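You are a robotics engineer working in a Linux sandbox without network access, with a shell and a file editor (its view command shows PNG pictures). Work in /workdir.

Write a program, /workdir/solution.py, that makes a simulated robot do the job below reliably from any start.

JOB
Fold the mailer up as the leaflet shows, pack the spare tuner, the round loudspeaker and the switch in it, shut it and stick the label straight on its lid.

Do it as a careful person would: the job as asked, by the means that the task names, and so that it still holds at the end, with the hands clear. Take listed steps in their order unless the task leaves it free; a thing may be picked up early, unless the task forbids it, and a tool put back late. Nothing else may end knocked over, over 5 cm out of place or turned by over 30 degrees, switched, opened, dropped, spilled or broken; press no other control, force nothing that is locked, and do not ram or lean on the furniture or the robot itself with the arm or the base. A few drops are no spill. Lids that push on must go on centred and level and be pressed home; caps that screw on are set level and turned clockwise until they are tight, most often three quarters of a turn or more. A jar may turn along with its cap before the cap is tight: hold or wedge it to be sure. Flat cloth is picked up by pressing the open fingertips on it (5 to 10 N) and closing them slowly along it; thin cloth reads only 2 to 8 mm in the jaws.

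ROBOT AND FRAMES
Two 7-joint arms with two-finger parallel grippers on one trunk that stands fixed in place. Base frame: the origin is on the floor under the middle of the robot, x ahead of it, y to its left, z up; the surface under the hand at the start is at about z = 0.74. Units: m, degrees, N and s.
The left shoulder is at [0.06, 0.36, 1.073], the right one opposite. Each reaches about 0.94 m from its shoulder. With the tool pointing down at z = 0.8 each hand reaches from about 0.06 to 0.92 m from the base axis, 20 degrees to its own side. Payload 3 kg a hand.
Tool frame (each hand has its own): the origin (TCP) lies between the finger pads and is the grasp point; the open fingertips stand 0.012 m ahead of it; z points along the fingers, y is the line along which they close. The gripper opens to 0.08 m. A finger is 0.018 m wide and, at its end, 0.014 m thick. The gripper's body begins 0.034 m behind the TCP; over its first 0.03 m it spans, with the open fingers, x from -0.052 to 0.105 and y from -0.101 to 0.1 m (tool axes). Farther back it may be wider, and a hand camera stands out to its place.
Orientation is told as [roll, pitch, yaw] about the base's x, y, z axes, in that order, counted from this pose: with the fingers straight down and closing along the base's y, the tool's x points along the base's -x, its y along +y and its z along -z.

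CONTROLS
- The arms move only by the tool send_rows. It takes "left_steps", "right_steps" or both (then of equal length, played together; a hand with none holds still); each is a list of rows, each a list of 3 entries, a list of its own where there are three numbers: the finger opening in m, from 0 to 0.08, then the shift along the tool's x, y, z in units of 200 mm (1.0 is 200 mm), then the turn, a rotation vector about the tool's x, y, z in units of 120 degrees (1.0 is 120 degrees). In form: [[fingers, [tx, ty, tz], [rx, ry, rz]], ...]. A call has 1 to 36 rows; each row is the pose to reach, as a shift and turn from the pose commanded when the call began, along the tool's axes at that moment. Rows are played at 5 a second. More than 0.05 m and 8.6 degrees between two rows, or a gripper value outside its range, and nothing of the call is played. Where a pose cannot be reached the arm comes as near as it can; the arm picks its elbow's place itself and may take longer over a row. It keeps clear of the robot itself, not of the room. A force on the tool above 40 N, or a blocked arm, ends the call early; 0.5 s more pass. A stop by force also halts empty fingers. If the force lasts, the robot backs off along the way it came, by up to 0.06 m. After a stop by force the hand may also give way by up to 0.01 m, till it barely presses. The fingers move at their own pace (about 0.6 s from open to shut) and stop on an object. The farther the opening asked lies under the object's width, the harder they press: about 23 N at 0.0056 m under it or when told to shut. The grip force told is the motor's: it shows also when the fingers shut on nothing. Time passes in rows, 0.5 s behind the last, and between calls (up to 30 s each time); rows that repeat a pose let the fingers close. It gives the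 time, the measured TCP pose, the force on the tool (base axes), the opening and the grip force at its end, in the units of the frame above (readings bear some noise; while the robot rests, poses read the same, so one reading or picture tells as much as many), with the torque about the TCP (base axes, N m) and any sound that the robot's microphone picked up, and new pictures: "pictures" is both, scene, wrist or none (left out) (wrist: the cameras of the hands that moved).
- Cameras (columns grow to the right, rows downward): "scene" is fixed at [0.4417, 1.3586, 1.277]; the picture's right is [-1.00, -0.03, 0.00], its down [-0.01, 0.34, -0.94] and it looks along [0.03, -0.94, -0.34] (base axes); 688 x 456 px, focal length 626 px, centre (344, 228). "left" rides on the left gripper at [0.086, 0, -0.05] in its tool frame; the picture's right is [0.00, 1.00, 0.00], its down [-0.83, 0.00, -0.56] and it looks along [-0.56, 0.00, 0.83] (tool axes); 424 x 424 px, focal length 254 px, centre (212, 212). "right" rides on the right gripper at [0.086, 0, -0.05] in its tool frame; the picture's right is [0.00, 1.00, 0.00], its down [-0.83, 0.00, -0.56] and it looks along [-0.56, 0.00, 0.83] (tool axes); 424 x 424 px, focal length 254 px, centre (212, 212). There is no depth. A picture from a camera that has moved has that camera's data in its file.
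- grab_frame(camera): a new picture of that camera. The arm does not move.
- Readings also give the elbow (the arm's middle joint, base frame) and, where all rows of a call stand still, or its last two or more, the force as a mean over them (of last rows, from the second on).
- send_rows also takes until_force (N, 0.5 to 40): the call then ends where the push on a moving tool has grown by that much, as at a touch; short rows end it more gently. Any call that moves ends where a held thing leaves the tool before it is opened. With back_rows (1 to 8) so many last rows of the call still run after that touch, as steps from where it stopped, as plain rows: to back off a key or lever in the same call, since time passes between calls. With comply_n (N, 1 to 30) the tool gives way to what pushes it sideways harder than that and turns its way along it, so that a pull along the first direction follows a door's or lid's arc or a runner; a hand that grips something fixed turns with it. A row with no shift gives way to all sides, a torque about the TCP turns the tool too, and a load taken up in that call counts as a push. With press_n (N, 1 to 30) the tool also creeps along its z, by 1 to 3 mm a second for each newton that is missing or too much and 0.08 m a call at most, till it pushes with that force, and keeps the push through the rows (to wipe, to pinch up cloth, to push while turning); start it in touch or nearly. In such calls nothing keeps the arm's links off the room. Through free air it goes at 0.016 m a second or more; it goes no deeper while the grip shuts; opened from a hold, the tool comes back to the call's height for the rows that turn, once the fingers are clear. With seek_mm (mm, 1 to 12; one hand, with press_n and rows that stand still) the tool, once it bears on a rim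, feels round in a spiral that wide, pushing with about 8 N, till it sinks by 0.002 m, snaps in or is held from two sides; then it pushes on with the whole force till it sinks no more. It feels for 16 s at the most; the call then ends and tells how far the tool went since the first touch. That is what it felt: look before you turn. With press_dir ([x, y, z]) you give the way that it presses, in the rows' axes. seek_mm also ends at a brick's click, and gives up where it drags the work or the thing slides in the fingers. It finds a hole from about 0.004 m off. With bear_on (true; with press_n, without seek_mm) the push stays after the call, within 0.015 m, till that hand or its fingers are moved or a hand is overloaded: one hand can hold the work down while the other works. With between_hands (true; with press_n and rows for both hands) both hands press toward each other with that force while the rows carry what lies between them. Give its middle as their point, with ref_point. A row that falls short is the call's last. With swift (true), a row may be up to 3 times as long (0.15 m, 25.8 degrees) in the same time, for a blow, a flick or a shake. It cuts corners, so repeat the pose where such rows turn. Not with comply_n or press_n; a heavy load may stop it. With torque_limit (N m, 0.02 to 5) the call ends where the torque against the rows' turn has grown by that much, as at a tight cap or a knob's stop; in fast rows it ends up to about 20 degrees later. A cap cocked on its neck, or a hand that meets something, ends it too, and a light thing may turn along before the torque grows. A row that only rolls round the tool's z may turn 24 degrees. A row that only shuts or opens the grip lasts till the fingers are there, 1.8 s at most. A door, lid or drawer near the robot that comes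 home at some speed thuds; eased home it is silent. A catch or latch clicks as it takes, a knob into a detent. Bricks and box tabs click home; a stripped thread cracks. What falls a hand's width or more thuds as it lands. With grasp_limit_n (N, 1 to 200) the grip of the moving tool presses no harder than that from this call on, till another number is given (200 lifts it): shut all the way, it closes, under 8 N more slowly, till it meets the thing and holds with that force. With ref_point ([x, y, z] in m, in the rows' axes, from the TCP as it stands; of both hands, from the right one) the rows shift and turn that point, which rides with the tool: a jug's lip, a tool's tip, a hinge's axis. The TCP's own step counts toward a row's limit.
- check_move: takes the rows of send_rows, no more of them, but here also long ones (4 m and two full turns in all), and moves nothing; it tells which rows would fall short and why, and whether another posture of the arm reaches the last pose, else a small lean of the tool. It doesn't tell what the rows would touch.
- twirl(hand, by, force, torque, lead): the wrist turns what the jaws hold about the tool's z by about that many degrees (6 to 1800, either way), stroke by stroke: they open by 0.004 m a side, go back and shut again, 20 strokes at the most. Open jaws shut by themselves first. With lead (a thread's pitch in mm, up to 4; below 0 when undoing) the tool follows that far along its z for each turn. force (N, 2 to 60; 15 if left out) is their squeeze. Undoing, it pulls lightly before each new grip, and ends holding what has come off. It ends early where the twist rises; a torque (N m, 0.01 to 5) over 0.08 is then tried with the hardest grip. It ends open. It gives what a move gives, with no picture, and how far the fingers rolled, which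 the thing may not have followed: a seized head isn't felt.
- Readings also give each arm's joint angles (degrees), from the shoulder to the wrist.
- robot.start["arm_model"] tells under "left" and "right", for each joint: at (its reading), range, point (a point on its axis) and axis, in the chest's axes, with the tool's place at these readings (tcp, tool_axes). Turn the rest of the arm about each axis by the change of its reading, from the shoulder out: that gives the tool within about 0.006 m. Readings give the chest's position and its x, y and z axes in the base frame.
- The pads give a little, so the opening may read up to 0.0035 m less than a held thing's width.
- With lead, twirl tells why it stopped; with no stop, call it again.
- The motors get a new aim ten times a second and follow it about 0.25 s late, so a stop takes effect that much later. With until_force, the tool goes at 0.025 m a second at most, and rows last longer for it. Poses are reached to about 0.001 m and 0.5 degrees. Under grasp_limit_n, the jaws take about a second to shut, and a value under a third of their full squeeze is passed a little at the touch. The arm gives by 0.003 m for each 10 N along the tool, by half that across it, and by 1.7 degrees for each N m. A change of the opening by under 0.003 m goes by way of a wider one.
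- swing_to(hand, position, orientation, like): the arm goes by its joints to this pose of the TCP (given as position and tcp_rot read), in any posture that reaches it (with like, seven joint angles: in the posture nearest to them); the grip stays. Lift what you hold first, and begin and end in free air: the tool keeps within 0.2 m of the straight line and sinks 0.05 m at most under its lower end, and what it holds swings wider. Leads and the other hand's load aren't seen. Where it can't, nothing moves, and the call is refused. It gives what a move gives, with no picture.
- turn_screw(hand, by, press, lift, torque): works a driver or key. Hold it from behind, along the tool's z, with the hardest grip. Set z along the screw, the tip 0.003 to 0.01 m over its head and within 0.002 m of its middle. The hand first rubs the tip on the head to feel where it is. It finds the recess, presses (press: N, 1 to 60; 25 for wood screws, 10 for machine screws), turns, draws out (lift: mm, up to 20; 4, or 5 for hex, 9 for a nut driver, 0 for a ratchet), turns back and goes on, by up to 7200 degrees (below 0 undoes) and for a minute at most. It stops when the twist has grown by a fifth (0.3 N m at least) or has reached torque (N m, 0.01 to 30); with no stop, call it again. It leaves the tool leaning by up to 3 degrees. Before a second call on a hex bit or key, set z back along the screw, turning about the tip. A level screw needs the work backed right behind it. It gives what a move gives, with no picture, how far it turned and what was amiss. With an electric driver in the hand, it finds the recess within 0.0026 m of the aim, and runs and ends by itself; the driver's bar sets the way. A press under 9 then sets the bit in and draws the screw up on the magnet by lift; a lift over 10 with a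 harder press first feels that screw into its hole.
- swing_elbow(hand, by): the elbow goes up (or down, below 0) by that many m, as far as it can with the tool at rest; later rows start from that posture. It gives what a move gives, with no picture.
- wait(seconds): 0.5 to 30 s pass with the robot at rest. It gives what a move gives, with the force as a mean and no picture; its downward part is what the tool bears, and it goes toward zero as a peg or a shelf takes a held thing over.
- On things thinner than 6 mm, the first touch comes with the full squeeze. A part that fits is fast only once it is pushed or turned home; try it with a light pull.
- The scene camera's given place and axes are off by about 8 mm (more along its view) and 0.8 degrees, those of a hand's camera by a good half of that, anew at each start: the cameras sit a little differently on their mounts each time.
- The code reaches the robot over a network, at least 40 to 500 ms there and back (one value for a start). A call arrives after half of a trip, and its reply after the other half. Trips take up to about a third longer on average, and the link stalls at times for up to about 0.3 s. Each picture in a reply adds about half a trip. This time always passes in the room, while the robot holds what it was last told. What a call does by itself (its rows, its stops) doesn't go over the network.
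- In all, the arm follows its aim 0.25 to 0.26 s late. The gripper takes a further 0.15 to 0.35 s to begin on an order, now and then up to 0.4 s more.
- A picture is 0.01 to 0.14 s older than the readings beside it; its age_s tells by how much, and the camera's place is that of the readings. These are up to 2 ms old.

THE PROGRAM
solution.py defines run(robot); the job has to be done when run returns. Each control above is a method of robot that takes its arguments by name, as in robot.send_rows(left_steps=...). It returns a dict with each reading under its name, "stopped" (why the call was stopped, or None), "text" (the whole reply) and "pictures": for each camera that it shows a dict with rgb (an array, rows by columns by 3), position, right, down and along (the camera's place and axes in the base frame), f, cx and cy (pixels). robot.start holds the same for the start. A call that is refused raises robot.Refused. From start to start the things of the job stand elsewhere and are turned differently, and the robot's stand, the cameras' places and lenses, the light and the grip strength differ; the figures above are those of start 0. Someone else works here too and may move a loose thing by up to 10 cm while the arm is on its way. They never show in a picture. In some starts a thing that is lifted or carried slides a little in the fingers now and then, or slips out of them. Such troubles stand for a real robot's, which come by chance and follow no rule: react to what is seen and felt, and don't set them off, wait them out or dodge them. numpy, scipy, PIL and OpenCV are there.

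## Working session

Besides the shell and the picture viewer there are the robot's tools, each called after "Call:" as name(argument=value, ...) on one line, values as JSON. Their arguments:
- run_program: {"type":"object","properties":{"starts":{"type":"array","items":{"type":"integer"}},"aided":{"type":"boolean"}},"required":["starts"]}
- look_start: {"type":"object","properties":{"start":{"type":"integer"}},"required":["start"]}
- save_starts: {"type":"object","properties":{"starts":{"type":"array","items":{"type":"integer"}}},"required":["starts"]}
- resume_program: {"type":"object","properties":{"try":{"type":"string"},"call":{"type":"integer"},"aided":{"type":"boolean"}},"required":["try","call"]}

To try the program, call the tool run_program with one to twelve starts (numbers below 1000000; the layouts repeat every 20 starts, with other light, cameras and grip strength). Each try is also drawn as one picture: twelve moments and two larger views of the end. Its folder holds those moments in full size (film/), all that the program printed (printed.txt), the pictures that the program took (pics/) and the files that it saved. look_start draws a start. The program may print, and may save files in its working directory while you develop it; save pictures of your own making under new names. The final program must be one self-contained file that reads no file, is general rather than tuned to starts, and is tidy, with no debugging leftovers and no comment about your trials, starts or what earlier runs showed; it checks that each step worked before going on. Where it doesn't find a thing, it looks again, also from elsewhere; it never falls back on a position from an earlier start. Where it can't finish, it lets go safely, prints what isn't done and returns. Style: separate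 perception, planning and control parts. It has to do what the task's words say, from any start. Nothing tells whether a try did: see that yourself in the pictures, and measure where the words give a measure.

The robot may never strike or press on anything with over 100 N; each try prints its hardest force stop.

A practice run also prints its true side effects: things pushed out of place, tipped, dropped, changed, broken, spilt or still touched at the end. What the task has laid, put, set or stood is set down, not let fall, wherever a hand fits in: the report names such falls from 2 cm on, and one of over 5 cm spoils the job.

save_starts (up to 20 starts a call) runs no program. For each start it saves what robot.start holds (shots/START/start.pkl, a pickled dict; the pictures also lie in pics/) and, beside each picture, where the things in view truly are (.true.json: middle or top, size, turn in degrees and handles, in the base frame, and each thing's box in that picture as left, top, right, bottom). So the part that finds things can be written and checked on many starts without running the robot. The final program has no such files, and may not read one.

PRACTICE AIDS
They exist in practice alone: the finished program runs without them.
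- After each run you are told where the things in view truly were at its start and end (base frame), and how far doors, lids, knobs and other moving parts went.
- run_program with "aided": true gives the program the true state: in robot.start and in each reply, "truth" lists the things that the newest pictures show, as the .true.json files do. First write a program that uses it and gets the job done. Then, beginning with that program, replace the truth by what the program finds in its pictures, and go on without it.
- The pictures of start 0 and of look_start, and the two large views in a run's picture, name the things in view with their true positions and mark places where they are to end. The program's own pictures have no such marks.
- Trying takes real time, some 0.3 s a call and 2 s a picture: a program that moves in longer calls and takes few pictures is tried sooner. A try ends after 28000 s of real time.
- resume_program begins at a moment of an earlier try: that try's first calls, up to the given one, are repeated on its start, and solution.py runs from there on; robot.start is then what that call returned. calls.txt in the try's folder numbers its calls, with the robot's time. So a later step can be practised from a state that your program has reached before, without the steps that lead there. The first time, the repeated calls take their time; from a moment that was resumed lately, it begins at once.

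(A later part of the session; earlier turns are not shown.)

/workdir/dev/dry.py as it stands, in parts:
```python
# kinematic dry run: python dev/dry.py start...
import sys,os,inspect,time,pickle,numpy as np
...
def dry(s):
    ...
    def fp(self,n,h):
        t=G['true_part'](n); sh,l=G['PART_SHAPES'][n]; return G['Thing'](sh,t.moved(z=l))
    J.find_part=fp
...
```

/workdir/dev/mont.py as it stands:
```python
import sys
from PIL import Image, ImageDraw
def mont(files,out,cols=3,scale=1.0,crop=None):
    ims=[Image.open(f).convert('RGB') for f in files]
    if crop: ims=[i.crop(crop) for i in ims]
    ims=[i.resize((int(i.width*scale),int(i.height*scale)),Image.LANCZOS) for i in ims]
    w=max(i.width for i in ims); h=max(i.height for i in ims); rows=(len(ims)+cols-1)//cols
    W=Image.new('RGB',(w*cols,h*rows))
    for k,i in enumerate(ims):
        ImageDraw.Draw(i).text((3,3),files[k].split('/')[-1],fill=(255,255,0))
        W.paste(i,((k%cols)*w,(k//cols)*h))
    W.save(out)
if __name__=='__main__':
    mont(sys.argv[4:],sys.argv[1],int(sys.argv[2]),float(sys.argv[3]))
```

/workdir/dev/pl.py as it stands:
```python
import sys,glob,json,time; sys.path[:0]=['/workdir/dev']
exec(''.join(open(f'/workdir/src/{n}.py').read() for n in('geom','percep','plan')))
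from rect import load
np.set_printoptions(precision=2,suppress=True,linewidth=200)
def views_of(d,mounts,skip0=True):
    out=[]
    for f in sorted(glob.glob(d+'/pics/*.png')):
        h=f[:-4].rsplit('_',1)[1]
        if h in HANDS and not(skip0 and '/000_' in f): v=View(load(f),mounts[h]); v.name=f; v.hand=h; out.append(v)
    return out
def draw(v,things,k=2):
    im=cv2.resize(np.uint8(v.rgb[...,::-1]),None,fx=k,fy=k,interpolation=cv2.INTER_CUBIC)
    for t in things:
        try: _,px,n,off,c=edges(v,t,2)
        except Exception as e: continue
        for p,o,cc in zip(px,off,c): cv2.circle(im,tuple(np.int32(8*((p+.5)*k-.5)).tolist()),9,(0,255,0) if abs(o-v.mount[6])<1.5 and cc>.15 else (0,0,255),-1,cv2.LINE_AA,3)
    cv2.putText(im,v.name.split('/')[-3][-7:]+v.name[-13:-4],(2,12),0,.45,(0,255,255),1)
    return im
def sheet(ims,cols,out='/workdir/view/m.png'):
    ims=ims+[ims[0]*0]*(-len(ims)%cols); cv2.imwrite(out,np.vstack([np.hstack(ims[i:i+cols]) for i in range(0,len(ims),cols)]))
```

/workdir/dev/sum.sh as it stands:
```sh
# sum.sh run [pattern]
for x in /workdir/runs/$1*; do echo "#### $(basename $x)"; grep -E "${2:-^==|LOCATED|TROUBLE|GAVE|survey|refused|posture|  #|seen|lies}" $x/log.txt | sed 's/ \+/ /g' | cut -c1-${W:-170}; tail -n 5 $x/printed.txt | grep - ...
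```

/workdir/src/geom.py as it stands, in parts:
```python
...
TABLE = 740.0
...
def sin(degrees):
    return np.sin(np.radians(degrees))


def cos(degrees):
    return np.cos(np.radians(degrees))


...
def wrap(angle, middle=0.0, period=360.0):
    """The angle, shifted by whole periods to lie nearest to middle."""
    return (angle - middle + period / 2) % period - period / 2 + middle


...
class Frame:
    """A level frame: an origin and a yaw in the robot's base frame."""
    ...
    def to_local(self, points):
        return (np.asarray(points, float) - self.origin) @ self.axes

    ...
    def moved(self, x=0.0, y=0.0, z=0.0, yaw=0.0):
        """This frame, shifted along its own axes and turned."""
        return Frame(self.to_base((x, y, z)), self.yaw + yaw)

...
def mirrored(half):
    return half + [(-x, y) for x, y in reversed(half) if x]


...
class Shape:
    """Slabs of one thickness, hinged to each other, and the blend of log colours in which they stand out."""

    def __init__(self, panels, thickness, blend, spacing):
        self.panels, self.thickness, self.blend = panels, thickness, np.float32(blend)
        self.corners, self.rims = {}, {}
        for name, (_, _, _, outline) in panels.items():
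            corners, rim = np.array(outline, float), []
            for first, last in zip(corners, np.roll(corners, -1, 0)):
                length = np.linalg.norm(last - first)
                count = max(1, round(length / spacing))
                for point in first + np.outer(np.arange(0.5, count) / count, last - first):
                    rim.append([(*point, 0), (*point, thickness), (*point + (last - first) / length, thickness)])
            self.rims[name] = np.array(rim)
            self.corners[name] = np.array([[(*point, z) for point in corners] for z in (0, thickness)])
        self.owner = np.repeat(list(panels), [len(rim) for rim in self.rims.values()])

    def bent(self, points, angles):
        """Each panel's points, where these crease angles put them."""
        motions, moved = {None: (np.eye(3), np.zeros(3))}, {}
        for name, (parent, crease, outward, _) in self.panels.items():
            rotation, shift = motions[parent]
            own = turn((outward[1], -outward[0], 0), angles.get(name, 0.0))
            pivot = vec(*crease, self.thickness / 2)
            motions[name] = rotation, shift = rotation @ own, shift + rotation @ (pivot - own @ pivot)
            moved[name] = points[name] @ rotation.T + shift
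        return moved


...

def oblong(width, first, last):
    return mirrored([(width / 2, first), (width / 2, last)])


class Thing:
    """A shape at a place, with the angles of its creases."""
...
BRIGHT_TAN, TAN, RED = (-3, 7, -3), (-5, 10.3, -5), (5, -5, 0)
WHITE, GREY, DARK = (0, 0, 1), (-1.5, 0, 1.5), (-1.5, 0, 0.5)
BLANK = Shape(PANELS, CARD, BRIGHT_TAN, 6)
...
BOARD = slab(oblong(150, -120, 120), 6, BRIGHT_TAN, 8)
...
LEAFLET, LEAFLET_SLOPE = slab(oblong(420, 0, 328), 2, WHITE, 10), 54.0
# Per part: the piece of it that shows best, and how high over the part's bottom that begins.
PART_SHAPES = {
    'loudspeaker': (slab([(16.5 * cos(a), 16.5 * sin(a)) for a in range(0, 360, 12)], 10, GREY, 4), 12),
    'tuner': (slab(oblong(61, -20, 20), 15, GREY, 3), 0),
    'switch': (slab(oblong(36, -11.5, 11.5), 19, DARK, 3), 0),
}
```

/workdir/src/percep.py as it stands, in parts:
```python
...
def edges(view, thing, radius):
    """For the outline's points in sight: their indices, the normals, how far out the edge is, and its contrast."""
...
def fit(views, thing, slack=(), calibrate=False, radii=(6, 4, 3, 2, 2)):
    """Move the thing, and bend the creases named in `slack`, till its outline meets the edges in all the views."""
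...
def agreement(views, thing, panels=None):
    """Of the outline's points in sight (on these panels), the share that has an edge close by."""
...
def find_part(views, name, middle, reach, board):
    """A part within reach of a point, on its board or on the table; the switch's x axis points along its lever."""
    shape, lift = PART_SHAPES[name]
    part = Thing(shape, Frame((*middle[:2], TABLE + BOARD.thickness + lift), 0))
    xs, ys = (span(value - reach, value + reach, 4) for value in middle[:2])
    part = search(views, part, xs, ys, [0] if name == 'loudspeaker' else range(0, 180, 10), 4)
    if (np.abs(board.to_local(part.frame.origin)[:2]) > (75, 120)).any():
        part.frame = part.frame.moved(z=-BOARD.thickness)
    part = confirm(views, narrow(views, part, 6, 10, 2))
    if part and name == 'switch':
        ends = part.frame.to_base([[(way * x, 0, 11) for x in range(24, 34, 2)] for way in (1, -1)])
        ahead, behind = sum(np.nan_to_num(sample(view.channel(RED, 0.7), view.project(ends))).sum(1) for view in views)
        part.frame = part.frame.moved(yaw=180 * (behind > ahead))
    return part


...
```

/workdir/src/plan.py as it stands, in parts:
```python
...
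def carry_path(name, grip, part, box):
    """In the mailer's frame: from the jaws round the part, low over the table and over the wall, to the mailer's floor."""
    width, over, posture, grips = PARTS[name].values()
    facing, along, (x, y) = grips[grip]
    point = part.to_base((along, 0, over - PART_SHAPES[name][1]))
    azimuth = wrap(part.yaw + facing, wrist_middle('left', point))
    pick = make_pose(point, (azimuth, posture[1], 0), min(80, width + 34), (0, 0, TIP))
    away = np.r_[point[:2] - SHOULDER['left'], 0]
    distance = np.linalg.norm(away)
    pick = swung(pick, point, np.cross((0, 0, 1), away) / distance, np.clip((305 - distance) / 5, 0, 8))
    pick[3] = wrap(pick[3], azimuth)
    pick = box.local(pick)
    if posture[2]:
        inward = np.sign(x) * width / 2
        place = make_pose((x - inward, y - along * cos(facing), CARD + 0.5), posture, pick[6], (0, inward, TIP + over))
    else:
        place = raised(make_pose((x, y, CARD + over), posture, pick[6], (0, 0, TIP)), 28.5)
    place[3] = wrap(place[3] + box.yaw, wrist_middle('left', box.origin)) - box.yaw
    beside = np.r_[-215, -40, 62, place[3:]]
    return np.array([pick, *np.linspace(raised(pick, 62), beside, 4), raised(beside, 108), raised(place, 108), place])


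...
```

```bash
cd /workdir && ls runs | tail -8; W=220 sh dev/sum.sh 062 '.' | sed -n '/start10/,/start12/p' | head -150
```

```text
061_start16
061_start17
061_start18
061_start19
062_start0
062_start10
062_start12
062_start16
#### 062_start10
== survey the table call 0 clock 0.0
 survey d(0.0,0.4,0.6)
== raise the front wall call 28 clock 42.5
 lifter right -40 90 [ 69.5 115.2 1.8 4.4 1.2]
 posture right [ 12. -29. -2. 155. -1. 54. 112.] strain 3.0 [1.5 0. 1.4 0. 0.1 0. 0. 0. 0. ]
[35] pressed l:[11.1 28.5 16.7] F[-5.3 4.6 23.6] g79.9 | d(0.8,-0.5,0.6) z-0 
[37] edge r:[-41. -117. 12.4] F[-1.2 -13.3 4.5] g50.0 | d(1.1,0.1,0.2) z-0 
[38] edge r:[-41.5 -116. 12.6] F[-0.1 -14.2 2.4] g49.8 | d(1.0,0.9,-0.2) z-0 
[39] edge r:[-41.7 -115.2 12.6] F[-1.5 -16.4 3. ] g49.8 | d(1.5,1.4,-0.3) z-0 
[40] prised r:[-41.2 -101.7 48. ] F[-2.5 -16.5 9. ] g49.9 | d(1.8,2.6,-0.6) z-0 fw=40
[41] released r:[-41.1 -121.6 28.7] F[0.5 -0.9 0.6] g49.9 | d(2.3,2.1,-0.1) z-0 fw=15
[44] pressed l:[10.2 131.6 16.2] F[-5. 4.4 19.2] g79.9 | d(1.9,1.8,-0.1) z0 fw=15
 posture right [-49. -51. 55. 152. 43. 70. 76.] strain 3.4 [0.3 0.4 0.5 0. 0.2 0. 1.6 0.3 0.1]
[49] over r:[-39.4 -28.4 44.2] F[-0.3 -6.8 5.4] g49.9 | d(2.3,1.9,-0.1) z-0 fw=138 lfe=-4
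[61] LOCATED 0.97 d(0.1,0.4,0.5) 
== raise the back wall call 61 clock 154.7
 place [390. -30. 740. -90.] cost 1.0 crowd 0.1 [0.4 0.3 0.5 4. ]
 place [ 375. -150. 740. -90.] cost 1.2 crowd 0.1 [0.4 0.4 0.3 1.2]
[65] gripped l:[-72.4 -53.7 43.3] F[0. -0. 0.3] g2.4 | d(0.1,-0.2,-0.0) z0 fw=90
[66] dragged l:[-72.8 -53.6 43.5] F[-3. 0. 6.3] g2.4 | d(0.0,0.2,0.1) z0 fw=90
[70] pressed r:[71.5 77.9 16.9] F[0.8 -7.2 18.9] g0.2 | d(0.5,0.3,0.2) z-0 fw=89
[71] base up l:[-72.8 -14.5 116.7] F[-0.6 -1.5 -1.7] g2.4 | d(-0.7,19.9,-1.7) z38 bw=42 fw=59
[76] base down l:[-71.5 -53.6 43.5] F[-0.8 0.3 2. ] g2.4 | d(1.3,0.3,0.2) z0 bw=19 fw=90
[86] pressed l:[-193.3 -0.1 15.4] F[-7.2 -6.2 22.6] g49.6 | d(1.1,-3.1,0.4) z0 
[87] 30 r:[9.9 237.4 106.7] F[-0.1 0.2 0.1] g49.8 | d(1.2,-3.3,0.5) z0 bw=29 l=4
[88] 146 r:[10.1 -94.1 119.8] F[-0.1 1.2 0.4] g49.8 | d(1.2,-3.5,0.5) z0 fw=81 l=12
[101] LOCATED 0.92 d(-0.0,-0.1,0.6) 
== fold the right ears call 101 clock 295.1
 place [480. -30. 740. -90.] cost 0.4 crowd 0.0 [0.2 0.6 0.2 1.8]
 place [465. 90. 740. -90.] cost 0.7 crowd 0.0 [0.5 0.4 0.5 1.3]
[105] gripped l:[-71.1 -53.4 42.3] F[-0.2 -0. 0.1] g2.7 | d(-0.4,0.1,0.2) z0 bw=77 fw=90
[106] dragged l:[-72.2 -53.3 42.2] F[0.6 0.2 -0. ] g2.7 | d(-1.2,0.2,-0.1) z0 bw=76 fw=90
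[110] front 160 r:[105.8 -29.5 32.7] F[0.5 0.3 0.2] g80.1 l:[-72.2 -53.2 42. ] F[-0.7 0.1 5.7] g2.7 | d(-1.0,0.2,-0.4) z0 fw=90 rfe=161
 posture right [-79. 28. 92. 132. -19. 33. -34.] strain 2.1 [0.1 0.1 0.2 0. 0.1 0. 1.3 0.2 0. ]
[116] back 160 r:[105. 36.9 40. ] F[0.2 -0.3 0.6] g80.1 l:[-72.2 -53.2 42. ] F[-0.5 0.1 5.7] g2.7 | d(-1.6,0.6,0.2) z0 fw=90 rbe=160 rfe=96
[129] LOCATED 0.74 d(-0.3,-0.6,0.5) rbe=95/101 tf=1/52 BAD tf
== fold the left ears call 129 clock 383.5
 place [ 465. -120. 740. -90.] cost 0.5 crowd 0.1 [0.6 0.4 0.6 1.1]
 place [435. -15. 740. -70.] cost 0.7 crowd 0.0 [0.2 1.8 0.2 9.3]
[133] gripped r:[70.7 -53.6 42.3] F[0.1 0.1 0.2] g2.8 | d(0.6,-0.2,0.1) z0 bw=70 fw=90 rbe=94 rfe=96
[134] dragged r:[70.8 -53.1 42.3] F[0.1 0.1 0.5] g2.8 | d(0.9,0.6,-0.1) z0 bw=70 fw=90 rbe=94 rfe=96
[138] front 160 l:[-106.1 -29.1 32.3] F[-0.1 0.6 0.3] g79.7 r:[71. -53.8 41.8] F[-0.4 -1.3 10.2] g2.8 | d(0.7,-0.5,0.2) z0 fw=90 lfe=161 rbe=94 rfe=96
[144] back 160 l:[-105.6 36.6 39.8] F[-0.6 -0.1 0.1] g79.7 r:[71.5 -53.7 41.8] F[0. -1. 10.7] g2.8 | d(1.3,0.2,-0.3) z0 fw=90 lbe=161 lfe=96 rbe=94 rfe=96
[158] LOCATED 0.86 d(-0.1,-0.5,0.5) fw=83/87 rbe=94/102 lbe=95/101
== close the right side call 158 clock 471.2
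 place [480. -15. 740. -90.] cost 0.3 crowd 0.0 [0.6 0.3 0.4 0.1]
[162] gripped r:[61.7 -53.8 43. ] F[0.3 -0.4 1.6] g2.5 | d(0.9,-0.2,-0.1) z-0 bw=69 fw=90 lfe=96 rbe=94 rfe=96
[163] dragged r:[60.2 -53.3 42.9] F[0.7 0.2 2.7] g2.5 | d(-0.5,0.0,0.2) z-0 bw=69 fw=90 lfe=96 rbe=94 rfe=96
[164] tilted r:[105.6 -52.4 53. ] F[0.1 0. 3. ] g2.4 | d(39.6,3.2,-2.8) z74 bw=69 fw=90 lfe=96 rbe=94 rfe=95 row=52
[174] gripped l:[-71.1 -53.8 41.9] F[0.1 0.1 0.2] g2.7 | d(0.3,0.3,0.2) z0 bw=70 fw=90 lbe=95 lfe=87 rfe=95
[179] 90 r:[108.1 -0.3 116.9] F[0.5 0.1 0.1] g0.0 l:[-72.1 -53.6 41.9] F[0. -1.6 9.2] g2.7 | d(-0.4,0.3,0.4) z0 fw=90 lbe=95 lfe=87 rbe=94 rfe=95 riw=6 row=84 rwt=6
[180] (85, 70) r:[90.8 -0.5 79.4] F[1.4 1.1 1.8] g69.5 l:[-72.2 -53.6 42. ] F[-0.7 -1.1 9.3] g2.7 | d(-0.6,0.1,0.1) z0 fw=90 lbe=95 lfe=87 rbe=102 rfe=96 riw=16 row=91 rwt=65
[182] (132, 40) r:[75.6 -0.2 46.7] F[-0.2 -0.4 4.2] g40.4 l:[-72.2 -53.4 41.9] F[-0.4 -1.2 10.8] g2.7 | d(-0.7,0.3,0.1) z-0 bw=70 fw=90 lbe=95 lfe=87 rbe=93 rfe=96 riw=85 row=90 rwt=47
[184] (113, 49) r:[74.2 -0.5 57.8] F[0.1 -0.1 0.2] g49.1 l:[-72.1 -53.4 41.9] F[-0.4 -1. 10.8] g2.7 | d(-0.6,0.2,0.1) z0 bw=70 fw=90 lbe=95 lfe=87 rbe=88 rfe=96 riw=68 row=85 rwt=48
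[191] (143, 34) r:[78.5 -1.2 38.2] F[0.2 0.6 1.9] g34.0 l:[-49.2 69.6 205.6] F[0.3 0.5 -0.1] g0.0 | d(-1.3,-0.2,0.6) z-0 bw=88 fw=83 rbe=89 rfe=89 riw=83 row=87 rwt=64
[192] (31, 28) r:[82.4 -1. 30.7] F[-0.1 -0.1 0.2] g28.0 | d(-0.7,-0.7,1.4) z0 bw=88 fw=83 rbe=90 rfe=89 riw=95 row=88 rwt=68
[193] (24, 20) r:[86.8 -1.2 32.6] F[0.2 -0. 1.1] g19.3 | d(-0.4,-0.5,1.5) z-0 bw=88 fw=83 rbe=90 rfe=89 riw=107 row=90 rwt=65
[194] (16, 12) r:[91.2 -1.3 33.6] F[0.2 -0.3 0.1] g12.6 | d(1.8,0.8,0.2) z0 bw=88 fw=83 rbe=90 rfe=90 riw=114 row=90 rwt=66
[195] ('pinch', 32, 0) r:[90. -1.8 32.2] F[-0. -0.2 2.4] g12.4 | d(0.9,0.8,0.1) z-0 bw=88 fw=83 rbe=90 rfe=90 riw=115 row=90 rwt=65
[196] ('pinch', 29, 0) r:[89.9 -1.9 32.1] F[0.8 1.9 7. ] g12.6 | d(0.9,0.8,0.1) z-0 bw=88 fw=83 rbe=90 rfe=90 riw=115 row=90 rwt=65
[197] ('pinch', 24, 0) r:[89.1 -1.6 27. ] F[1.2 0.5 8.6] g12.7 | d(0.1,0.7,0.1) z-0 bw=88 fw=83 rbe=90 rfe=90 riw=115 row=90 rwt=65
[198] ('pinch', 21, 0) r:[89. -1.7 26.5] F[2.4 -0.8 14.9] g12.7 | d(-0.0,0.7,0.1) z-0 bw=88 fw=83 rbe=90 rfe=90 riw=110 row=90 rwt=70
[199] ('pinch', 18, 0) r:[89.1 -1.7 25.5] F[3.6 -1.9 19. ] g13.3 | d(-0.1,0.8,0.1) z-0 bw=88 fw=83 rbe=90 rfe=90 riw=101 row=90 rwt=79
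[212] LOCATED 0.84 d(-0.3,-0.2,0.8) rwt=78/14 riw=102/41 rbe=90/81 lfe=87/95 lbe=94/104 BAD rwt BAD riw
== close the left side call 212 clock 605.5
 place [480. -15. 740. -90.] cost 0.0 crowd 0.0 [0.5 0.3 0.4]
[216] gripped l:[-62.8 -53.4 41.3] F[0.1 0.1 0.2] g2.3 | d(-0.6,0.4,0.3) z0 bw=83 fw=90 lbe=94 lfe=87 rfe=90
[217] dragged l:[-63.1 -53.4 41.3] F[-0.1 0.1 0.1] g2.3 | d(-0.8,0.3,0.1) z0 bw=83 fw=90 lbe=94 lfe=87 rfe=90
[218] tilted l:[-106.2 -53.1 52.4] F[0.1 -0. 0.8] g2.3 | d(-41.3,2.3,2.2) z76 bw=82 fw=90 lbe=94 lfe=87 low=50 rfe=90
[228] gripped r:[65.2 -54.6 42. ] F[-0.1 -0.1 0.2] g2.7 | d(1.0,-0.7,-0.1) z0 bw=82 fw=90 lfe=87 rbe=90 rfe=90 riw=104 row=90 rwt=75
[233] 90 l:[-107.8 -0.5 116.6] F[-0.6 -0.3 0.5] g0.0 r:[65.8 -53.4 41.9] F[0.6 -1.1 9.9] g2.7 | d(1.3,0.1,0.0) z-0 fw=90 liw=6 low=84 lwt=7 rbe=90 rfe=90 riw=104 row=90 rwt=75
[234] (85, 70) l:[-92.2 -0.1 80.1] F[0.6 -0.5 1.5] g69.7 r:[65.8 -53.3 41.9] F[0.5 -0.7 10.3] g2.7 | d(1.3,0.5,-0.3) z-0 fw=90 lbe=94 lfe=92 liw=11 low=90 lwt=69 rfe=90 riw=104 row=90 rwt=75
[236] (132, 40) l:[-75.4 0. 45.2] F[0.2 0.1 2.5] g39.9 r:[65.8 -53.3 41.9] F[0.6 -0.8 10.2] g2.7 | d(1.2,0.2,-0.0) z-0 fw=90 lbe=93 lfe=92 liw=37 low=90 lwt=93 rfe=90 riw=104 row=90 rwt=75
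[241] (143, 34) l:[-78.3 -1.1 38.7] F[-0.1 0.1 1.9] g33.5 r:[338. -90.9 314.9] F[-0.2 0.1 0. ] g39.6 | d(0.9,-0.4,-0.3) z-0 bw=86 fw=89 lbe=90 lfe=90 liw=46 low=88 lwt=97 riw=104
[242] (31, 28) l:[-83. -1.9 31.6] F[0.1 0.2 0.7] g28.1 | d(-0.3,-0.5,-0.2) z0 bw=86 fw=89 lbe=89 lfe=89 liw=63 low=89 lwt=97 riw=104
 # 243 stopped in row 6 (left hand): the held thing left the tool; the commanded pose is now the measured one
[244] (24, 20) l:[-86.6 -1.3 32.3] F[0.3 0.2 0.6] g20.2 | d(0.8,0.5,-0.1) z-0 bw=82 fw=89 lbe=89 lfe=89 liw=102 low=89 lwt=72 riw=104
 # 245 stopped in row 5 (left hand): the held thing left the tool; the commanded pose is now the measured one
[246] (16, 12) l:[-90.1 -0.3 32.4] F[0.1 -0.2 -0.7] g27.0 | d(-0.9,1.9,-0.0) z-0 bw=82 fw=87 lbe=89 lfe=89 liw=105 low=90 lwt=70 riw=105
[247] ('pinch', 32, 0) l:[-88.9 -1.3 32.1] F[-0.4 0.3 1.3] g12.2 | d(0.7,1.3,0.3) z0 bw=82 fw=86 lbe=90 lfe=90 liw=111 low=90 lwt=69 riw=105
[248] ('pinch', 29, 0) l:[-89. -1.8 31.2] F[-1.1 -1.6 6. ] g12.3 | d(0.4,0.8,0.5) z-0 bw=82 fw=86 lbe=90 lfe=90 liw=110 low=90 lwt=70 riw=105
[249] ('pinch', 24, 0) l:[-88.9 -1.9 30.5] F[-2.3 -5.8 17.5] g12.3 | d(0.4,0.8,0.5) z-0 bw=82 fw=86 lbe=90 lfe=90 liw=103 low=90 lwt=77 riw=105
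 # 250 heard: click, click
[250] ('pinch', 21, 2) l:[-88.7 -1.1 25.5] F[-0.8 -2. 12.8] g12.9 | d(0.5,0.8,0.4) z-0 bw=83 fw=86 lbe=90 lfe=90 liw=101 low=90 lwt=80 riw=105
[251] ('pinch', 18, 2) l:[-88.6 -1. 25.4] F[-2.1 -3.2 18.4] g13.0 | d(0.5,0.7,0.4) z-0 bw=83 fw=86 lbe=90 lfe=90 liw=101 low=90 lwt=80 riw=105
[261] LOCATED 0.85 d(0.5,-0.3,0.6) rbe=90/80 lfe=89/82 lwt=80/14 liw=100/0 lbe=89/84 BAD lwt BAD liw
== press the sides home call 261 clock 723.9
[265] pressed l:[-86. -13.3 70.3] F[-1.1 -6.2 24.8] g0.0 | d(0.8,0.1,0.8) z-0 bw=84 fw=86 lbe=91 lfe=90 liw=93 low=90 lwt=87
 # 271 heard: click, click
[272] pressed r:[86.8 -13.4 70. ] F[5.5 -7.3 24.1] g0.0 | d(0.4,-0.0,0.5) z-0 bw=84 fw=86 rbe=91 rfe=91 riw=92 row=91 rwt=88
[282] LOCATED 0.85 d(0.4,0.3,0.6) rwt=87/50 riw=92/141 rbe=89/81 lfe=89/81 lwt=87/54 liw=92/100 lbe=89/83 BAD rwt BAD riw BAD lwt
== pack the loudspeaker call 282 clock 767.0
TROUBLE the loudspeaker has moved
[308] LOCATED 0.88 d(0.4,-0.2,0.6) rbe=89/81 lfe=89/81 liw=92/101 lbe=89/83
TROUBLE the loudspeaker has moved
[334] LOCATED 0.86 d(0.8,0.1,0.7) rbe=89/80 lfe=89/82 liw=92/102 lbe=89/83 BAD liw
TROUBLE the loudspeaker has moved
[360] LOCATED 0.81 d(0.3,0.0,0.5) rwt=87/83 rbe=89/80 lfe=89/82 lwt=87/35 lbe=89/83 BAD lwt
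GAVE UP three attempts failed
#### 062_start12
```

View /workdir/start0/pics/000_scene.png

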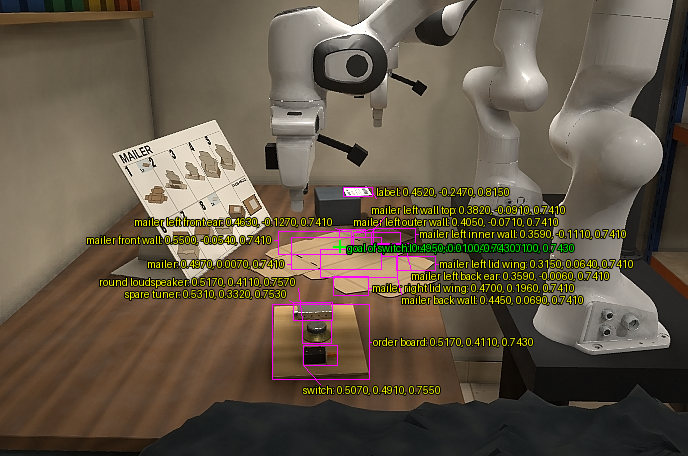

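```bash
cd /workdir && ls runs/062_start10/pics | tr '\n' ' '; python dev/mont.py view/m.png 3 1.3 runs/062_start10/pics/389_left.png runs/062_start10/pics/392_left.png runs/062_start10/pics/396_left.png; cat dev/rect.py dev/maps.py; python - <<'E'
import json
for l in open('/workdir/runs/062_start10/marks.txt'):
    m=json.loads(l)
print(m['name'])
for k,v in m['truth'].items():
    if not k.startswith('mailer'): print(k,v)
E
```

```text
000_left.json 000_left.png 000_right.json 000_right.png 000_scene.json 000_scene.png 004_left.json 004_left.png 009_right.json 009_right.png 014_left.json 014_left.png 018_left.json 018_left.png 022_left.json 022_left.png 027_right.json 027_right.png 031_right.json 031_right.png 034_right.json 034_right.png 074_left.json 074_left.png 078_left.json 078_left.png 097_scene.json 097_scene.png 123_left.json 123_left.png 126_left.json 126_left.png 155_right.json 155_right.png 159_right.json 159_right.png 188_right.json 188_right.png 191_right.json 191_right.png 214_scene.json 214_scene.png 246_left.json 246_left.png 249_left.json 249_left.png 272_scene.json 272_scene.png 298_left.json 298_left.png 301_left.json 301_left.png 320_left.json 320_left.png 323_left.json 323_left.png 326_left.json 326_left.png 330_left.json 330_left.png 335_left.json 335_left.png 338_left.json 338_left.png 342_left.json 342_left.png 347_left.json 347_left.png 350_left.json 350_left.png 353_left.json 353_left.png 358_left.json 358_left.png 362_left.json 362_left.png 365_left.json 365_left.png 369_left.json 369_left.png 374_left.json 374_left.png 377_left.json 377_left.png 381_left.json 381_left.png 385_left.json 385_left.png 389_left.json 389_left.png 392_left.json 392_left.png 396_left.json 396_left.png 401_left.json 401_left.png 404_left.json 404_left.png import numpy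 as np, cv2, json, sys
from PIL import Image
def load(f):
    cam=json.load(open(f.replace('.png','.json'))); cam={k:np.array(v) if isinstance(v,list) else v for k,v in cam.items()}
    cam['rgb']=np.array(Image.open(f).convert('RGB')); return cam
def proj(cam,P):
    d=P-cam['position']; z=d@cam['along']
    return np.stack([cam['cx']+cam['f']*(d@cam['right'])/z,cam['cy']+cam['f']*(d@cam['down'])/z],-1)
def rectify(cam,o,yaw,x0,x1,y0,y1,s,z=0.743):
    X,Y=np.meshgrid(np.arange(x0,x1,1/s),np.arange(y1,y0,-1/s)); a=np.radians(yaw)
    P=np.stack([o[0]+(np.cos(a)*X-np.sin(a)*Y)/1000,o[1]+(np.sin(a)*X+np.cos(a)*Y)/1000,X*0+z],-1)
    uv=proj(cam,P).astype(np.float32)-0.5
    return cv2.remap(cam['rgb'],uv[...,0],uv[...,1],cv2.INTER_CUBIC)
def grid(im,x0,y1,s,step=10):
    im=im.copy(); ov=im.copy()
    for x in range(int(np.ceil(x0/step))*step,int(x0+im.shape[1]/s),step):
        cv2.line(ov,(int((x-x0)*s),0),(int((x-x0)*s),im.shape[0]),(0,255,255),1)
        if x%20==0: cv2.putText(im,str(x),(int((x-x0)*s)+2,12),0,0.4,(255,255,0),1)
    for y in range(int(y1//step)*step,int(y1-im.shape[0]/s),-step):
        cv2.line(ov,(0,int((y1-y)*s)),(im.shape[1],int((y1-y)*s)),(0,255,255),1)
        if y%20==0: cv2.putText(im,str(y),(2,int((y1-y)*s)-2),0,0.4,(255,255,0),1)
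    return cv2.addWeighted(im,0.8,ov,0.2,0)
import json,pickle,numpy as np,cv2
def things(s):
    T={}
    for c in ['scene','left','right']:
        for t in json.load(open(f'shots/{s}/pics/000_{c}.true.json'))['things']: T[t['name']]=t
    return T
half=[(0,-108),(90,-106),(114,-104.5),(138,-89),(138,-55),(207,-48),(207,48),(138,55),(138,89),(114,104.5),(82,108),(112,131),(126,154),(126,189),(82,205),(77,212),(77,245),(60,260),(0,260)]
OUT=np.array(half+[(-x,y) for x,y in half[::-1]])/1000
if __name__=='__main__':
  ims=[];names=set()
  for s in range(20):
    T=things(s); im=np.full((330,400,3),255,np.uint8); names|={n for n in T if not n.startswith('mailer')}
    px=lambda P:np.stack([200-P[:,1]*300,320-P[:,0]*300],-1).astype(np.int32)
    def R(y): y=np.radians(y); return np.array([[np.cos(y),-np.sin(y)],[np.sin(y),np.cos(y)]])
    for v in np.arange(0,1.05,0.1): cv2.line(im,(0,int(320-v*300)),(400,int(320-v*300)),(230,230,230))
    for v in np.arange(-.6,.65,0.1): cv2.line(im,(int(200-v*300),0),(int(200-v*300),330),(230,230,230))
    m=T['mailer']; cv2.polylines(im,[px(OUT@R(m['yaw']).T+m['centre'][:2])],True,(0,80,160),1)
    for n,t in T.items():
        if n.startswith('mailer ') or 'size' not in t: continue
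        c=t.get('centre',t.get('top')); b=np.array([[1,1],[1,-1],[-1,-1],[-1,1]])*np.array(t['size'][:2])/2
        cv2.polylines(im,[px(b@R(t['yaw']).T+c[:2])],True,(200,0,0),1)
    for y in(.36,-.36): cv2.circle(im,tuple(px(np.array([[.06,y]]))[0].tolist()),6,(0,0,0))
    cv2.putText(im,str(s),(4,16),0,0.6,(0,0,0),1); cv2.rectangle(im,(0,0),(399,329),(0,0,0)); ims.append(im)
  cv2.imwrite('view/maps.png',np.vstack([np.hstack(ims[i*5:i*5+5]) for i in range(4)])); print(names)
pack the loudspeaker
spare tuner {'name': 'spare tuner', 'centre': [0.616, 0.339, 0.753], 'size': [0.04, 0.071, 0.015], 'yaw': 98.0, 'tilt': 0, 'foot_top_z': [0.746, 0.761]}
round loudspeaker {'name': 'round loudspeaker', 'centre': [0.631, 0.26, 0.757], 'size': [0.05, 0.05, 0.022], 'yaw': 8.0, 'tilt': 0, 'foot_top_z': [0.746, 0.768]}
switch {'name': 'switch', 'centre': [0.643, 0.181, 0.755], 'size': [0.054, 0.03, 0.019], 'yaw': 8.0, 'tilt': 0, 'foot_top_z': [0.746, 0.765]}
label {'name': 'label', 'centre': [0.456, -0.449, 0.815], 'size': [0.08, 0.066, 0.0], 'yaw': -75.0, 'tilt': 0, 'foot_top_z': [0.815, 0.816]}
label feeder {'name': 'label feeder', 'centre': [0.504, -0.437, 0.777], 'size': [0.12, 0.118, 0.075], 'yaw': -75.0, 'tilt': 0, 'foot_top_z': [0.74, 0.815]}
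order board {'name': 'order board', 'centre': [0.631, 0.26, 0.743], 'size': [0.15, 0.24, 0.006], 'yaw': 8.0, 'tilt': 0, 'foot_top_z': [0.74, 0.746]}
```

View /workdir/view/m.png

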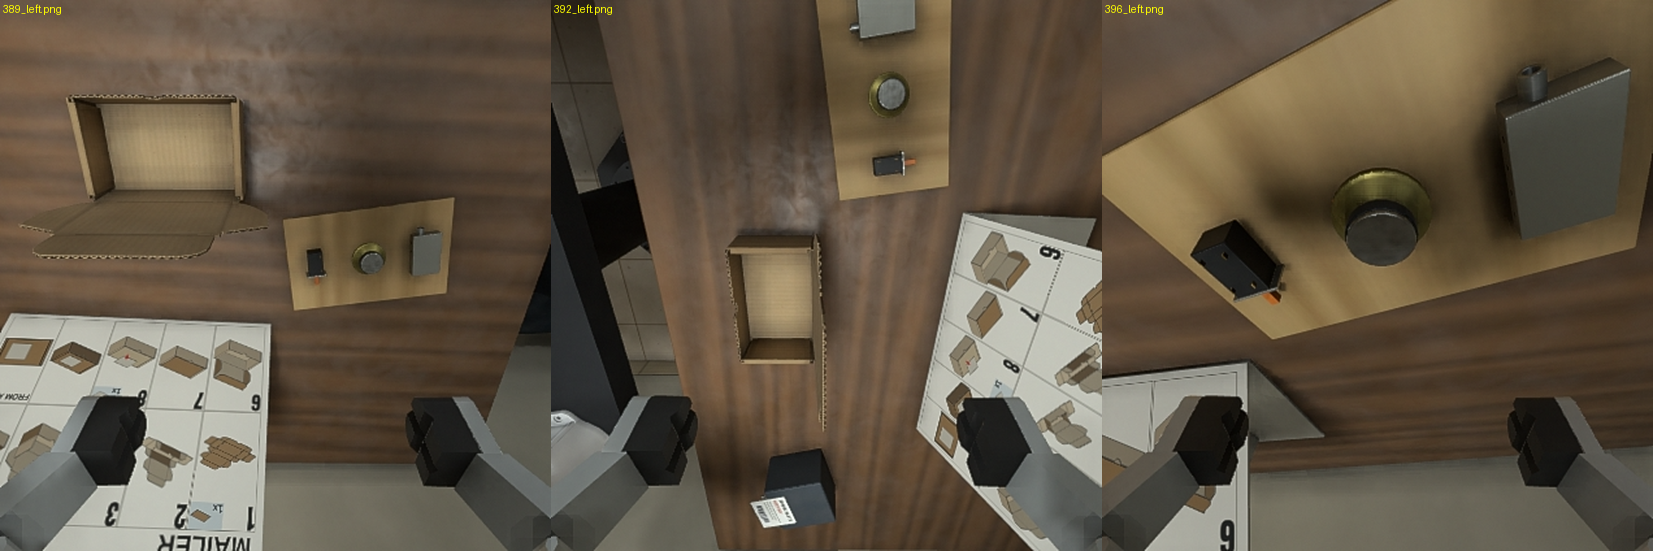

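```bash
cd /workdir && python - <<'E'
import re
s=open('src/geom.py').read()
s=s.replace('''    """Slabs of one thickness, hinged to each other, and the blend of log colours in which they stand out."""

    def __init__(self, panels, thickness, blend, spacing):
        self.panels, self.thickness, self.blend = panels, thickness, np.float32(blend)
        self.corners, self.rims = {}, {}
        for name, (_, _, _, outline) in panels.items():
            corners, rim = np.array(outline, float), []
''','''    """Slabs that are hinged to each other, and the blend of log colours in which they stand out."""

    def __init__(self, panels, thickness, blend, spacing, levels=()):
        self.panels, self.thickness, self.blend = panels, thickness, np.float32(blend)
        self.corners, self.rims = {}, {}
        for name, (_, _, _, outline) in panels.items():
            corners, rim = np.array(outline, float), []
            low, high = dict(levels).get(name, (0, thickness))
''')
s=s.replace("rim.append([(*point, 0), (*point, thickness), (*point + (last - first) / length, thickness)])","rim.append([(*point, low), (*point, high), (*point + (last - first) / length, high)])")
s=s.replace("for z in (0, thickness)])","for z in (low, high)])")
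s=s.replace('''def oblong(width, first, last):
    return mirrored([(width / 2, first), (width / 2, last)])
''','''def solid(blend, *pieces):
    """A rigid shape of upright prisms: each an outline, its lower level and its upper one."""
    return Shape({k: (None, (0, 0), (0, 1), outline) for k, (outline, _, _) in enumerate(pieces)}, 0, blend, 3,
                 {k: levels for k, (_, *levels) in enumerate(pieces)})


def oblong(width, first, last, x=0.0):
    return [(x + dx, y) for dx, y in mirrored([(width / 2, first), (width / 2, last)])]


def disc(radius):
    return [(radius * cos(angle), radius * sin(angle)) for angle in range(0, 360, 12)]
''')
i=s.index('# Per part: the piece')
s=s[:i]+'''PART_SHAPES = {
    'loudspeaker': solid(NOT_RED, (disc(25), 0, 2), (disc(16.5), 2, 22)),
    'tuner': solid(NOT_RED, (oblong(61, -20, 20), 0, 15)),
    'switch': solid(DARK, (oblong(36, -11.5, 11.5), 0, 19)),
}
'''
s=s.replace("WHITE, GREY, DARK = (0, 0, 1), (-1.5, 0, 1.5), (-1.5, 0, 0.5)","WHITE, GREY, DARK, NOT_RED = (0, 0, 1), (-1.5, 0, 1.5), (-1.5, 0, 0.5), (-3, 3, 0)")
open('src/geom.py','w').write(s)
s=open('src/percep.py').read()
s=s.replace('''    shape, lift = PART_SHAPES[name]
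    part = Thing(shape, Frame((*middle[:2], TABLE + BOARD.thickness + lift), 0))''','''    part = Thing(PART_SHAPES[name], Frame((*middle[:2], TABLE + BOARD.thickness), 0))''')
open('src/percep.py','w').write(s)
s=open('src/plan.py').read()
s=s.replace("(along, 0, over - PART_SHAPES[name][1])","(along, 0, over)")
open('src/plan.py','w').write(s)
s=open('dev/dry.py').read()
s=s.replace("sh,l=G['PART_SHAPES'][n]; return G['Thing'](sh,t.moved(z=l))","return G['Thing'](G['PART_SHAPES'][n],t)")
open('dev/dry.py','w').write(s)
E
cat > /tmp/a.py <<'E'
exec(open('/workdir/dev/pl.py').read())
d='/workdir/runs/062_start10'
m=[json.loads(l) for l in open(d+'/marks.txt')][-1]
V=views_of(d,{h:np.array(v) for h,v in m['mounts'].items()})
V={int(v.name[-12:-9]) if v.hand=='left' else -1:v for v in V}
board=Frame(*m['board'])
def true_part(name):
    t = [v for k, v in m['truth'].items() if k.endswith(name)][0]
    return Frame((t['centre'][0] * 1000, t['centre'][1] * 1000, t['foot_top_z'][0] * 1000), t['yaw'] + (90 if name == 'tuner' else 0))
ims=[]
for vs in ((377,381),(389,392),(396,),(385,)):
    P=[]
    for n in PART_SHAPES:
        views=[V[k] for k in vs]; t0=time.time()
        p=find_part(views,n,board.origin,130 if vs[0]!=389 else 330,board)
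        t=true_part(n)
        print(vs,n,p and (t.to_local(p.frame.origin),round(wrap(p.frame.yaw-t.yaw),1),round(agreement(views,p),2)),'%.1f s'%(time.time()-t0))
        P.append(p or Thing(PART_SHAPES[n],t))
    ims.append(draw(views[0],P)[:600])
sheet(ims,2)
E
python /tmp/a.py
```

```text
(377, 381) loudspeaker (array([ 2.18, -0.27,  0.  ]), -10.4, np.float64(0.66)) 0.2 s
(377, 381) tuner None 0.1 s
(377, 381) switch (array([-9.21,  1.08,  0.  ]), -0.7, np.float64(0.84)) 0.1 s
(389, 392) loudspeaker (array([ 1.97, -1.29,  0.  ]), -30.6, np.float64(0.76)) 0.9 s
(389, 392) tuner None 1.3 s
(389, 392) switch (array([-8.18, -1.14,  0.  ]), 0.1, np.float64(0.94)) 0.4 s
(396,) loudspeaker None 0.0 s
(396,) tuner None 0.1 s
(396,) switch None 0.1 s
(385,) loudspeaker None 0.0 s
(385,) tuner (array([-5.22,  1.61,  0.  ]), 179.6, np.float64(0.87)) 0.1 s
(385,) switch (array([-9.  ,  1.06,  0.  ]), 0.1, np.float64(0.82)) 0.1 s
```

View /workdir/view/m.png

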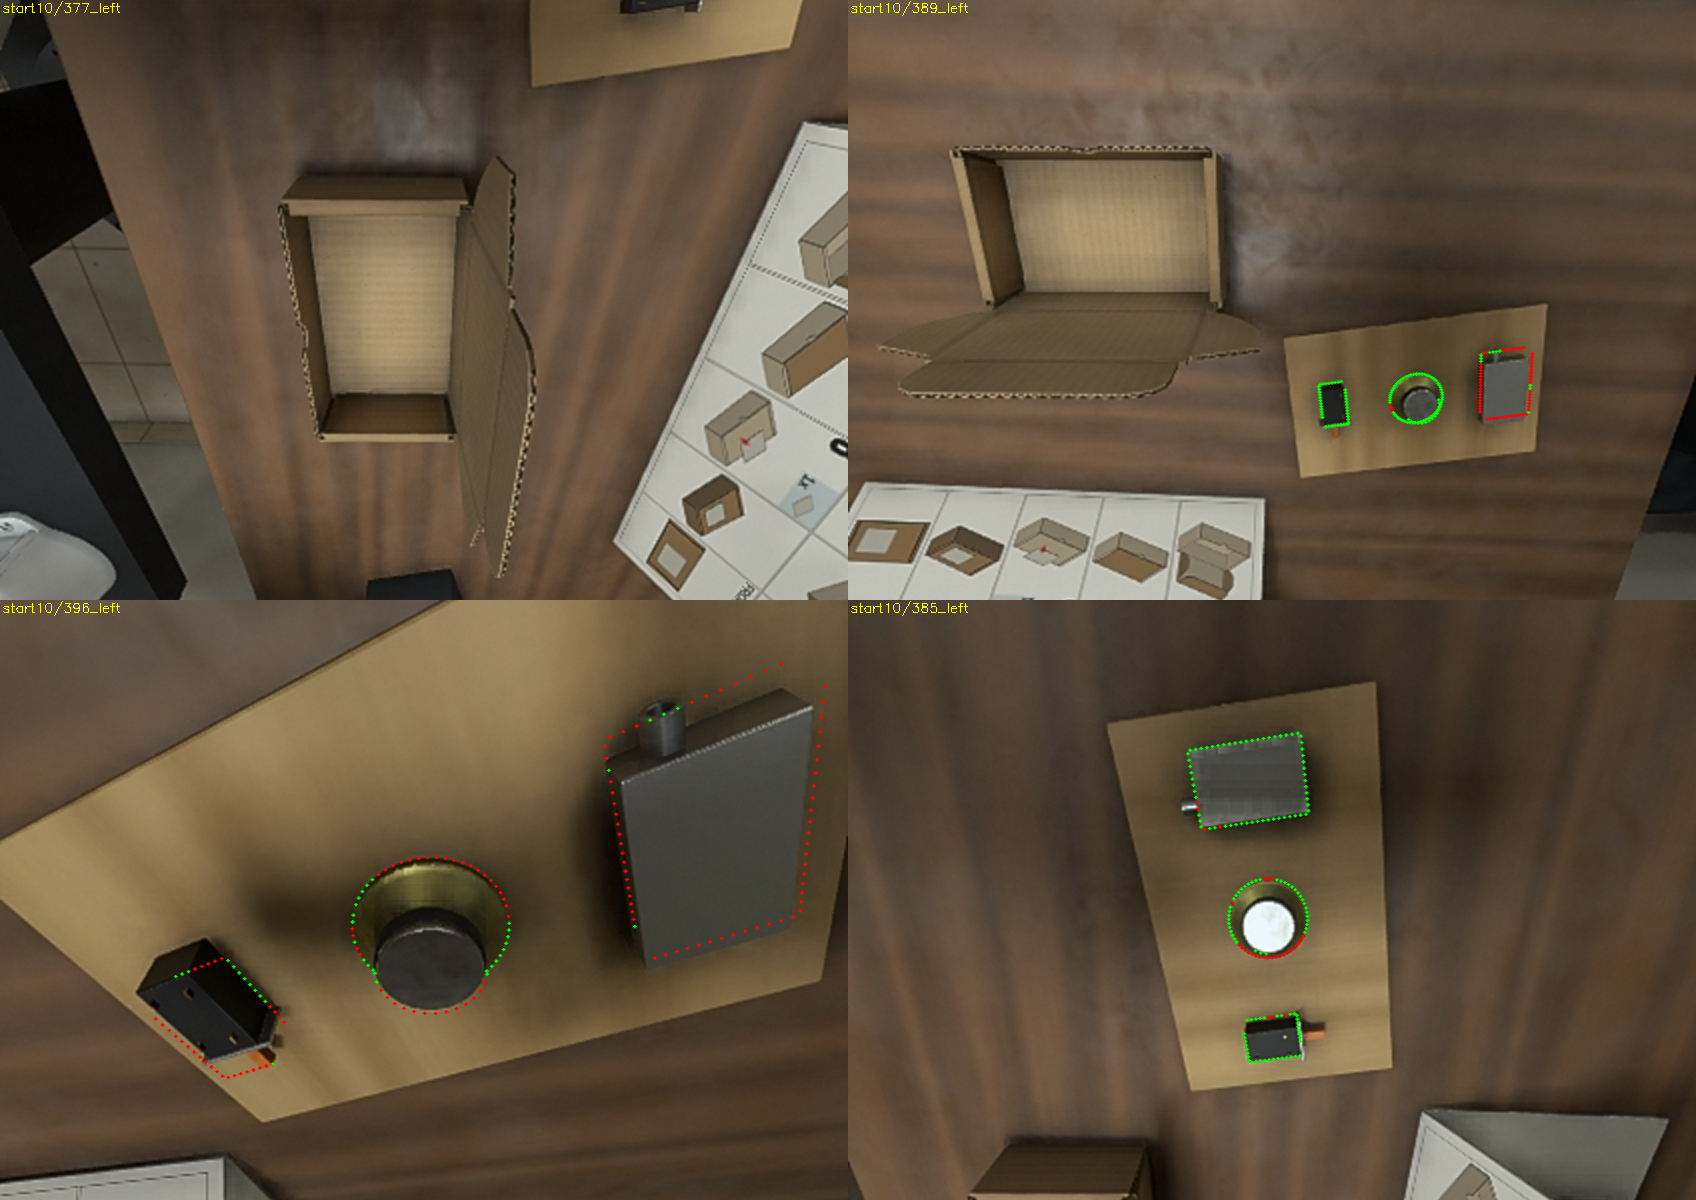

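```bash
cd /workdir && cat > /tmp/a.py <<'E'
exec(open('/workdir/dev/pl.py').read())
d='/workdir/runs/062_start10'
m=[json.loads(l) for l in open(d+'/marks.txt')][-1]
V=views_of(d,{h:np.array(v) for h,v in m['mounts'].items()})
V={int(v.name[-12:-9]) if v.hand=='left' else -1:v for v in V}
print(m['mounts'])
board=Frame(*m['board'])
def true_part(name):
    t = [v for k, v in m['truth'].items() if k.endswith(name)][0]
    return Frame((t['centre'][0] * 1000, t['centre'][1] * 1000, t['foot_top_z'][0] * 1000), t['yaw'] + (90 if name == 'tuner' else 0))
B=(-4,3.3,0.4)
def test(sh,n,dx=0):
    out=[]
    for vs in ((381,385),(389,392),(396,),(385,)):
        views=[V[k] for k in vs]; t=true_part(n)
        p=fit(views,Thing(sh,t.moved(dx)),radii=(5,3,2,2))
        off=np.concatenate([edges(v,p,3)[3]-v.mount[6] for v in views])
        out.append(f'{t.to_local(p.frame.origin)[:2].round(1)} a{agreement(views,p):.2f} o{np.median(off):.1f}')
    return out
for r,r2,h in ((25,16.5,2),(24,16,2),(24,16,1),(23,16,2),(24,15.5,3)): print(r,r2,h,*test(solid(B,(disc(r),0,h),(disc(r2),2,22)),'loudspeaker'))
for l,w in((61,20),(60,20),(59,19.5)): print(l,w,*test(solid(B,(oblong(l,-w,w),0,15)),'tuner',-5))
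for l,w in((36,11.5),(35,11),(34,11.5),(34,10.5)): print(l,w,*test(solid(B,(oblong(l,-w,w),0,19)),'switch',-9))
E
python /tmp/a.py
```

```text
{'left': [0.2141785507186986, -3.2079424658368327, 1.957504475858578, -0.08734556653681788, 0.1521309208039747, -0.19919529197032065, 0.12852747586405086], 'right': [-0.19504115790421678, 2.02726691474461, -8.551384492334527, 0.008290195198380706, 0.0515298718881423, 0.10243787534115478, 0.21503484631391837]}
25 16.5 2 [0.6 0.5] a0.60 o-1.5 [ 1.7 -1.5] a0.76 o-0.9 [ 1.  -0.8] a0.54 o-0.8 [ 0.5 -0.6] a0.61 o-1.2
24 16 2 [-0.9  1.2] a0.54 o-1.5 [ 1.3 -1.4] a0.77 o-0.5 [ 0.7 -0.2] a0.62 o0.0 [1.4 0.8] a0.57 o-1.3
24 16 1 [-0.9  1.3] a0.60 o-1.5 [ 1.7 -1.3] a0.77 o-0.5 [ 0.7 -0.1] a0.61 o-0.2 [1.5 0.8] a0.66 o-0.9
23 16 2 [-1.2  1.2] a0.73 o-0.9 [ 0.6 -1.1] a0.72 o-0.4 [-0.9  0.3] a0.56 o-0.3 [1.  1.4] a0.73 o-0.5
24 15.5 3 [-1.2  1.7] a0.40 o-1.8 [ 1.5 -1.4] a0.76 o-0.5 [ 0.5 -0.2] a0.77 o0.0 [1.3 1.4] a0.55 o-1.3
61 20 [-5.1  1.8] a0.68 o-0.4 [-6.1 -1.2] a0.61 o-1.1 [-4.6  1.9] a0.62 o-0.5 [-5.2  1.6] a0.87 o-0.3
60 20 [-5.4  1.8] a0.74 o-0.4 [-6.7 -1.2] a0.62 o-0.7 [-4.5  1.9] a0.62 o0.0 [-5.3  1.6] a0.86 o-0.2
59 19.5 [-5.9  1.2] a0.78 o-0.2 [-6.8 -0.7] a0.68 o-0.3 [-5.   1.4] a0.69 o0.0 [-5.7  1.1] a0.90 o-0.1
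36 11.5 [-9.1  1. ] a0.86 o-0.3 [-8.2 -1.5] a0.93 o-0.5 [-9.2 -0.6] a0.42 o-1.3 [-8.9  1.1] a0.82 o-0.1
35 11 [-9.2  0.5] a0.81 o-0.2 [-8.3 -1.5] a0.93 o-0.2 [-9.8 -0.1] a0.60 o-0.7 [-9.1  0.2] a0.86 o-0.4
34 11.5 [-9.6  1. ] a0.85 o-0.1 [-8.5 -1.1] a0.93 o-0.3 [-9.9 -0.6] a0.63 o-0.4 [-9.8  1. ] a0.74 o-0.1
34 10.5 [-9.6  0.1] a0.81 o-0.1 [-8.5 -1.6] a0.94 o0.0 [-9.9  0.5] a0.85 o-0.4 [-9.8  0.1] a0.80 o-0.1
```

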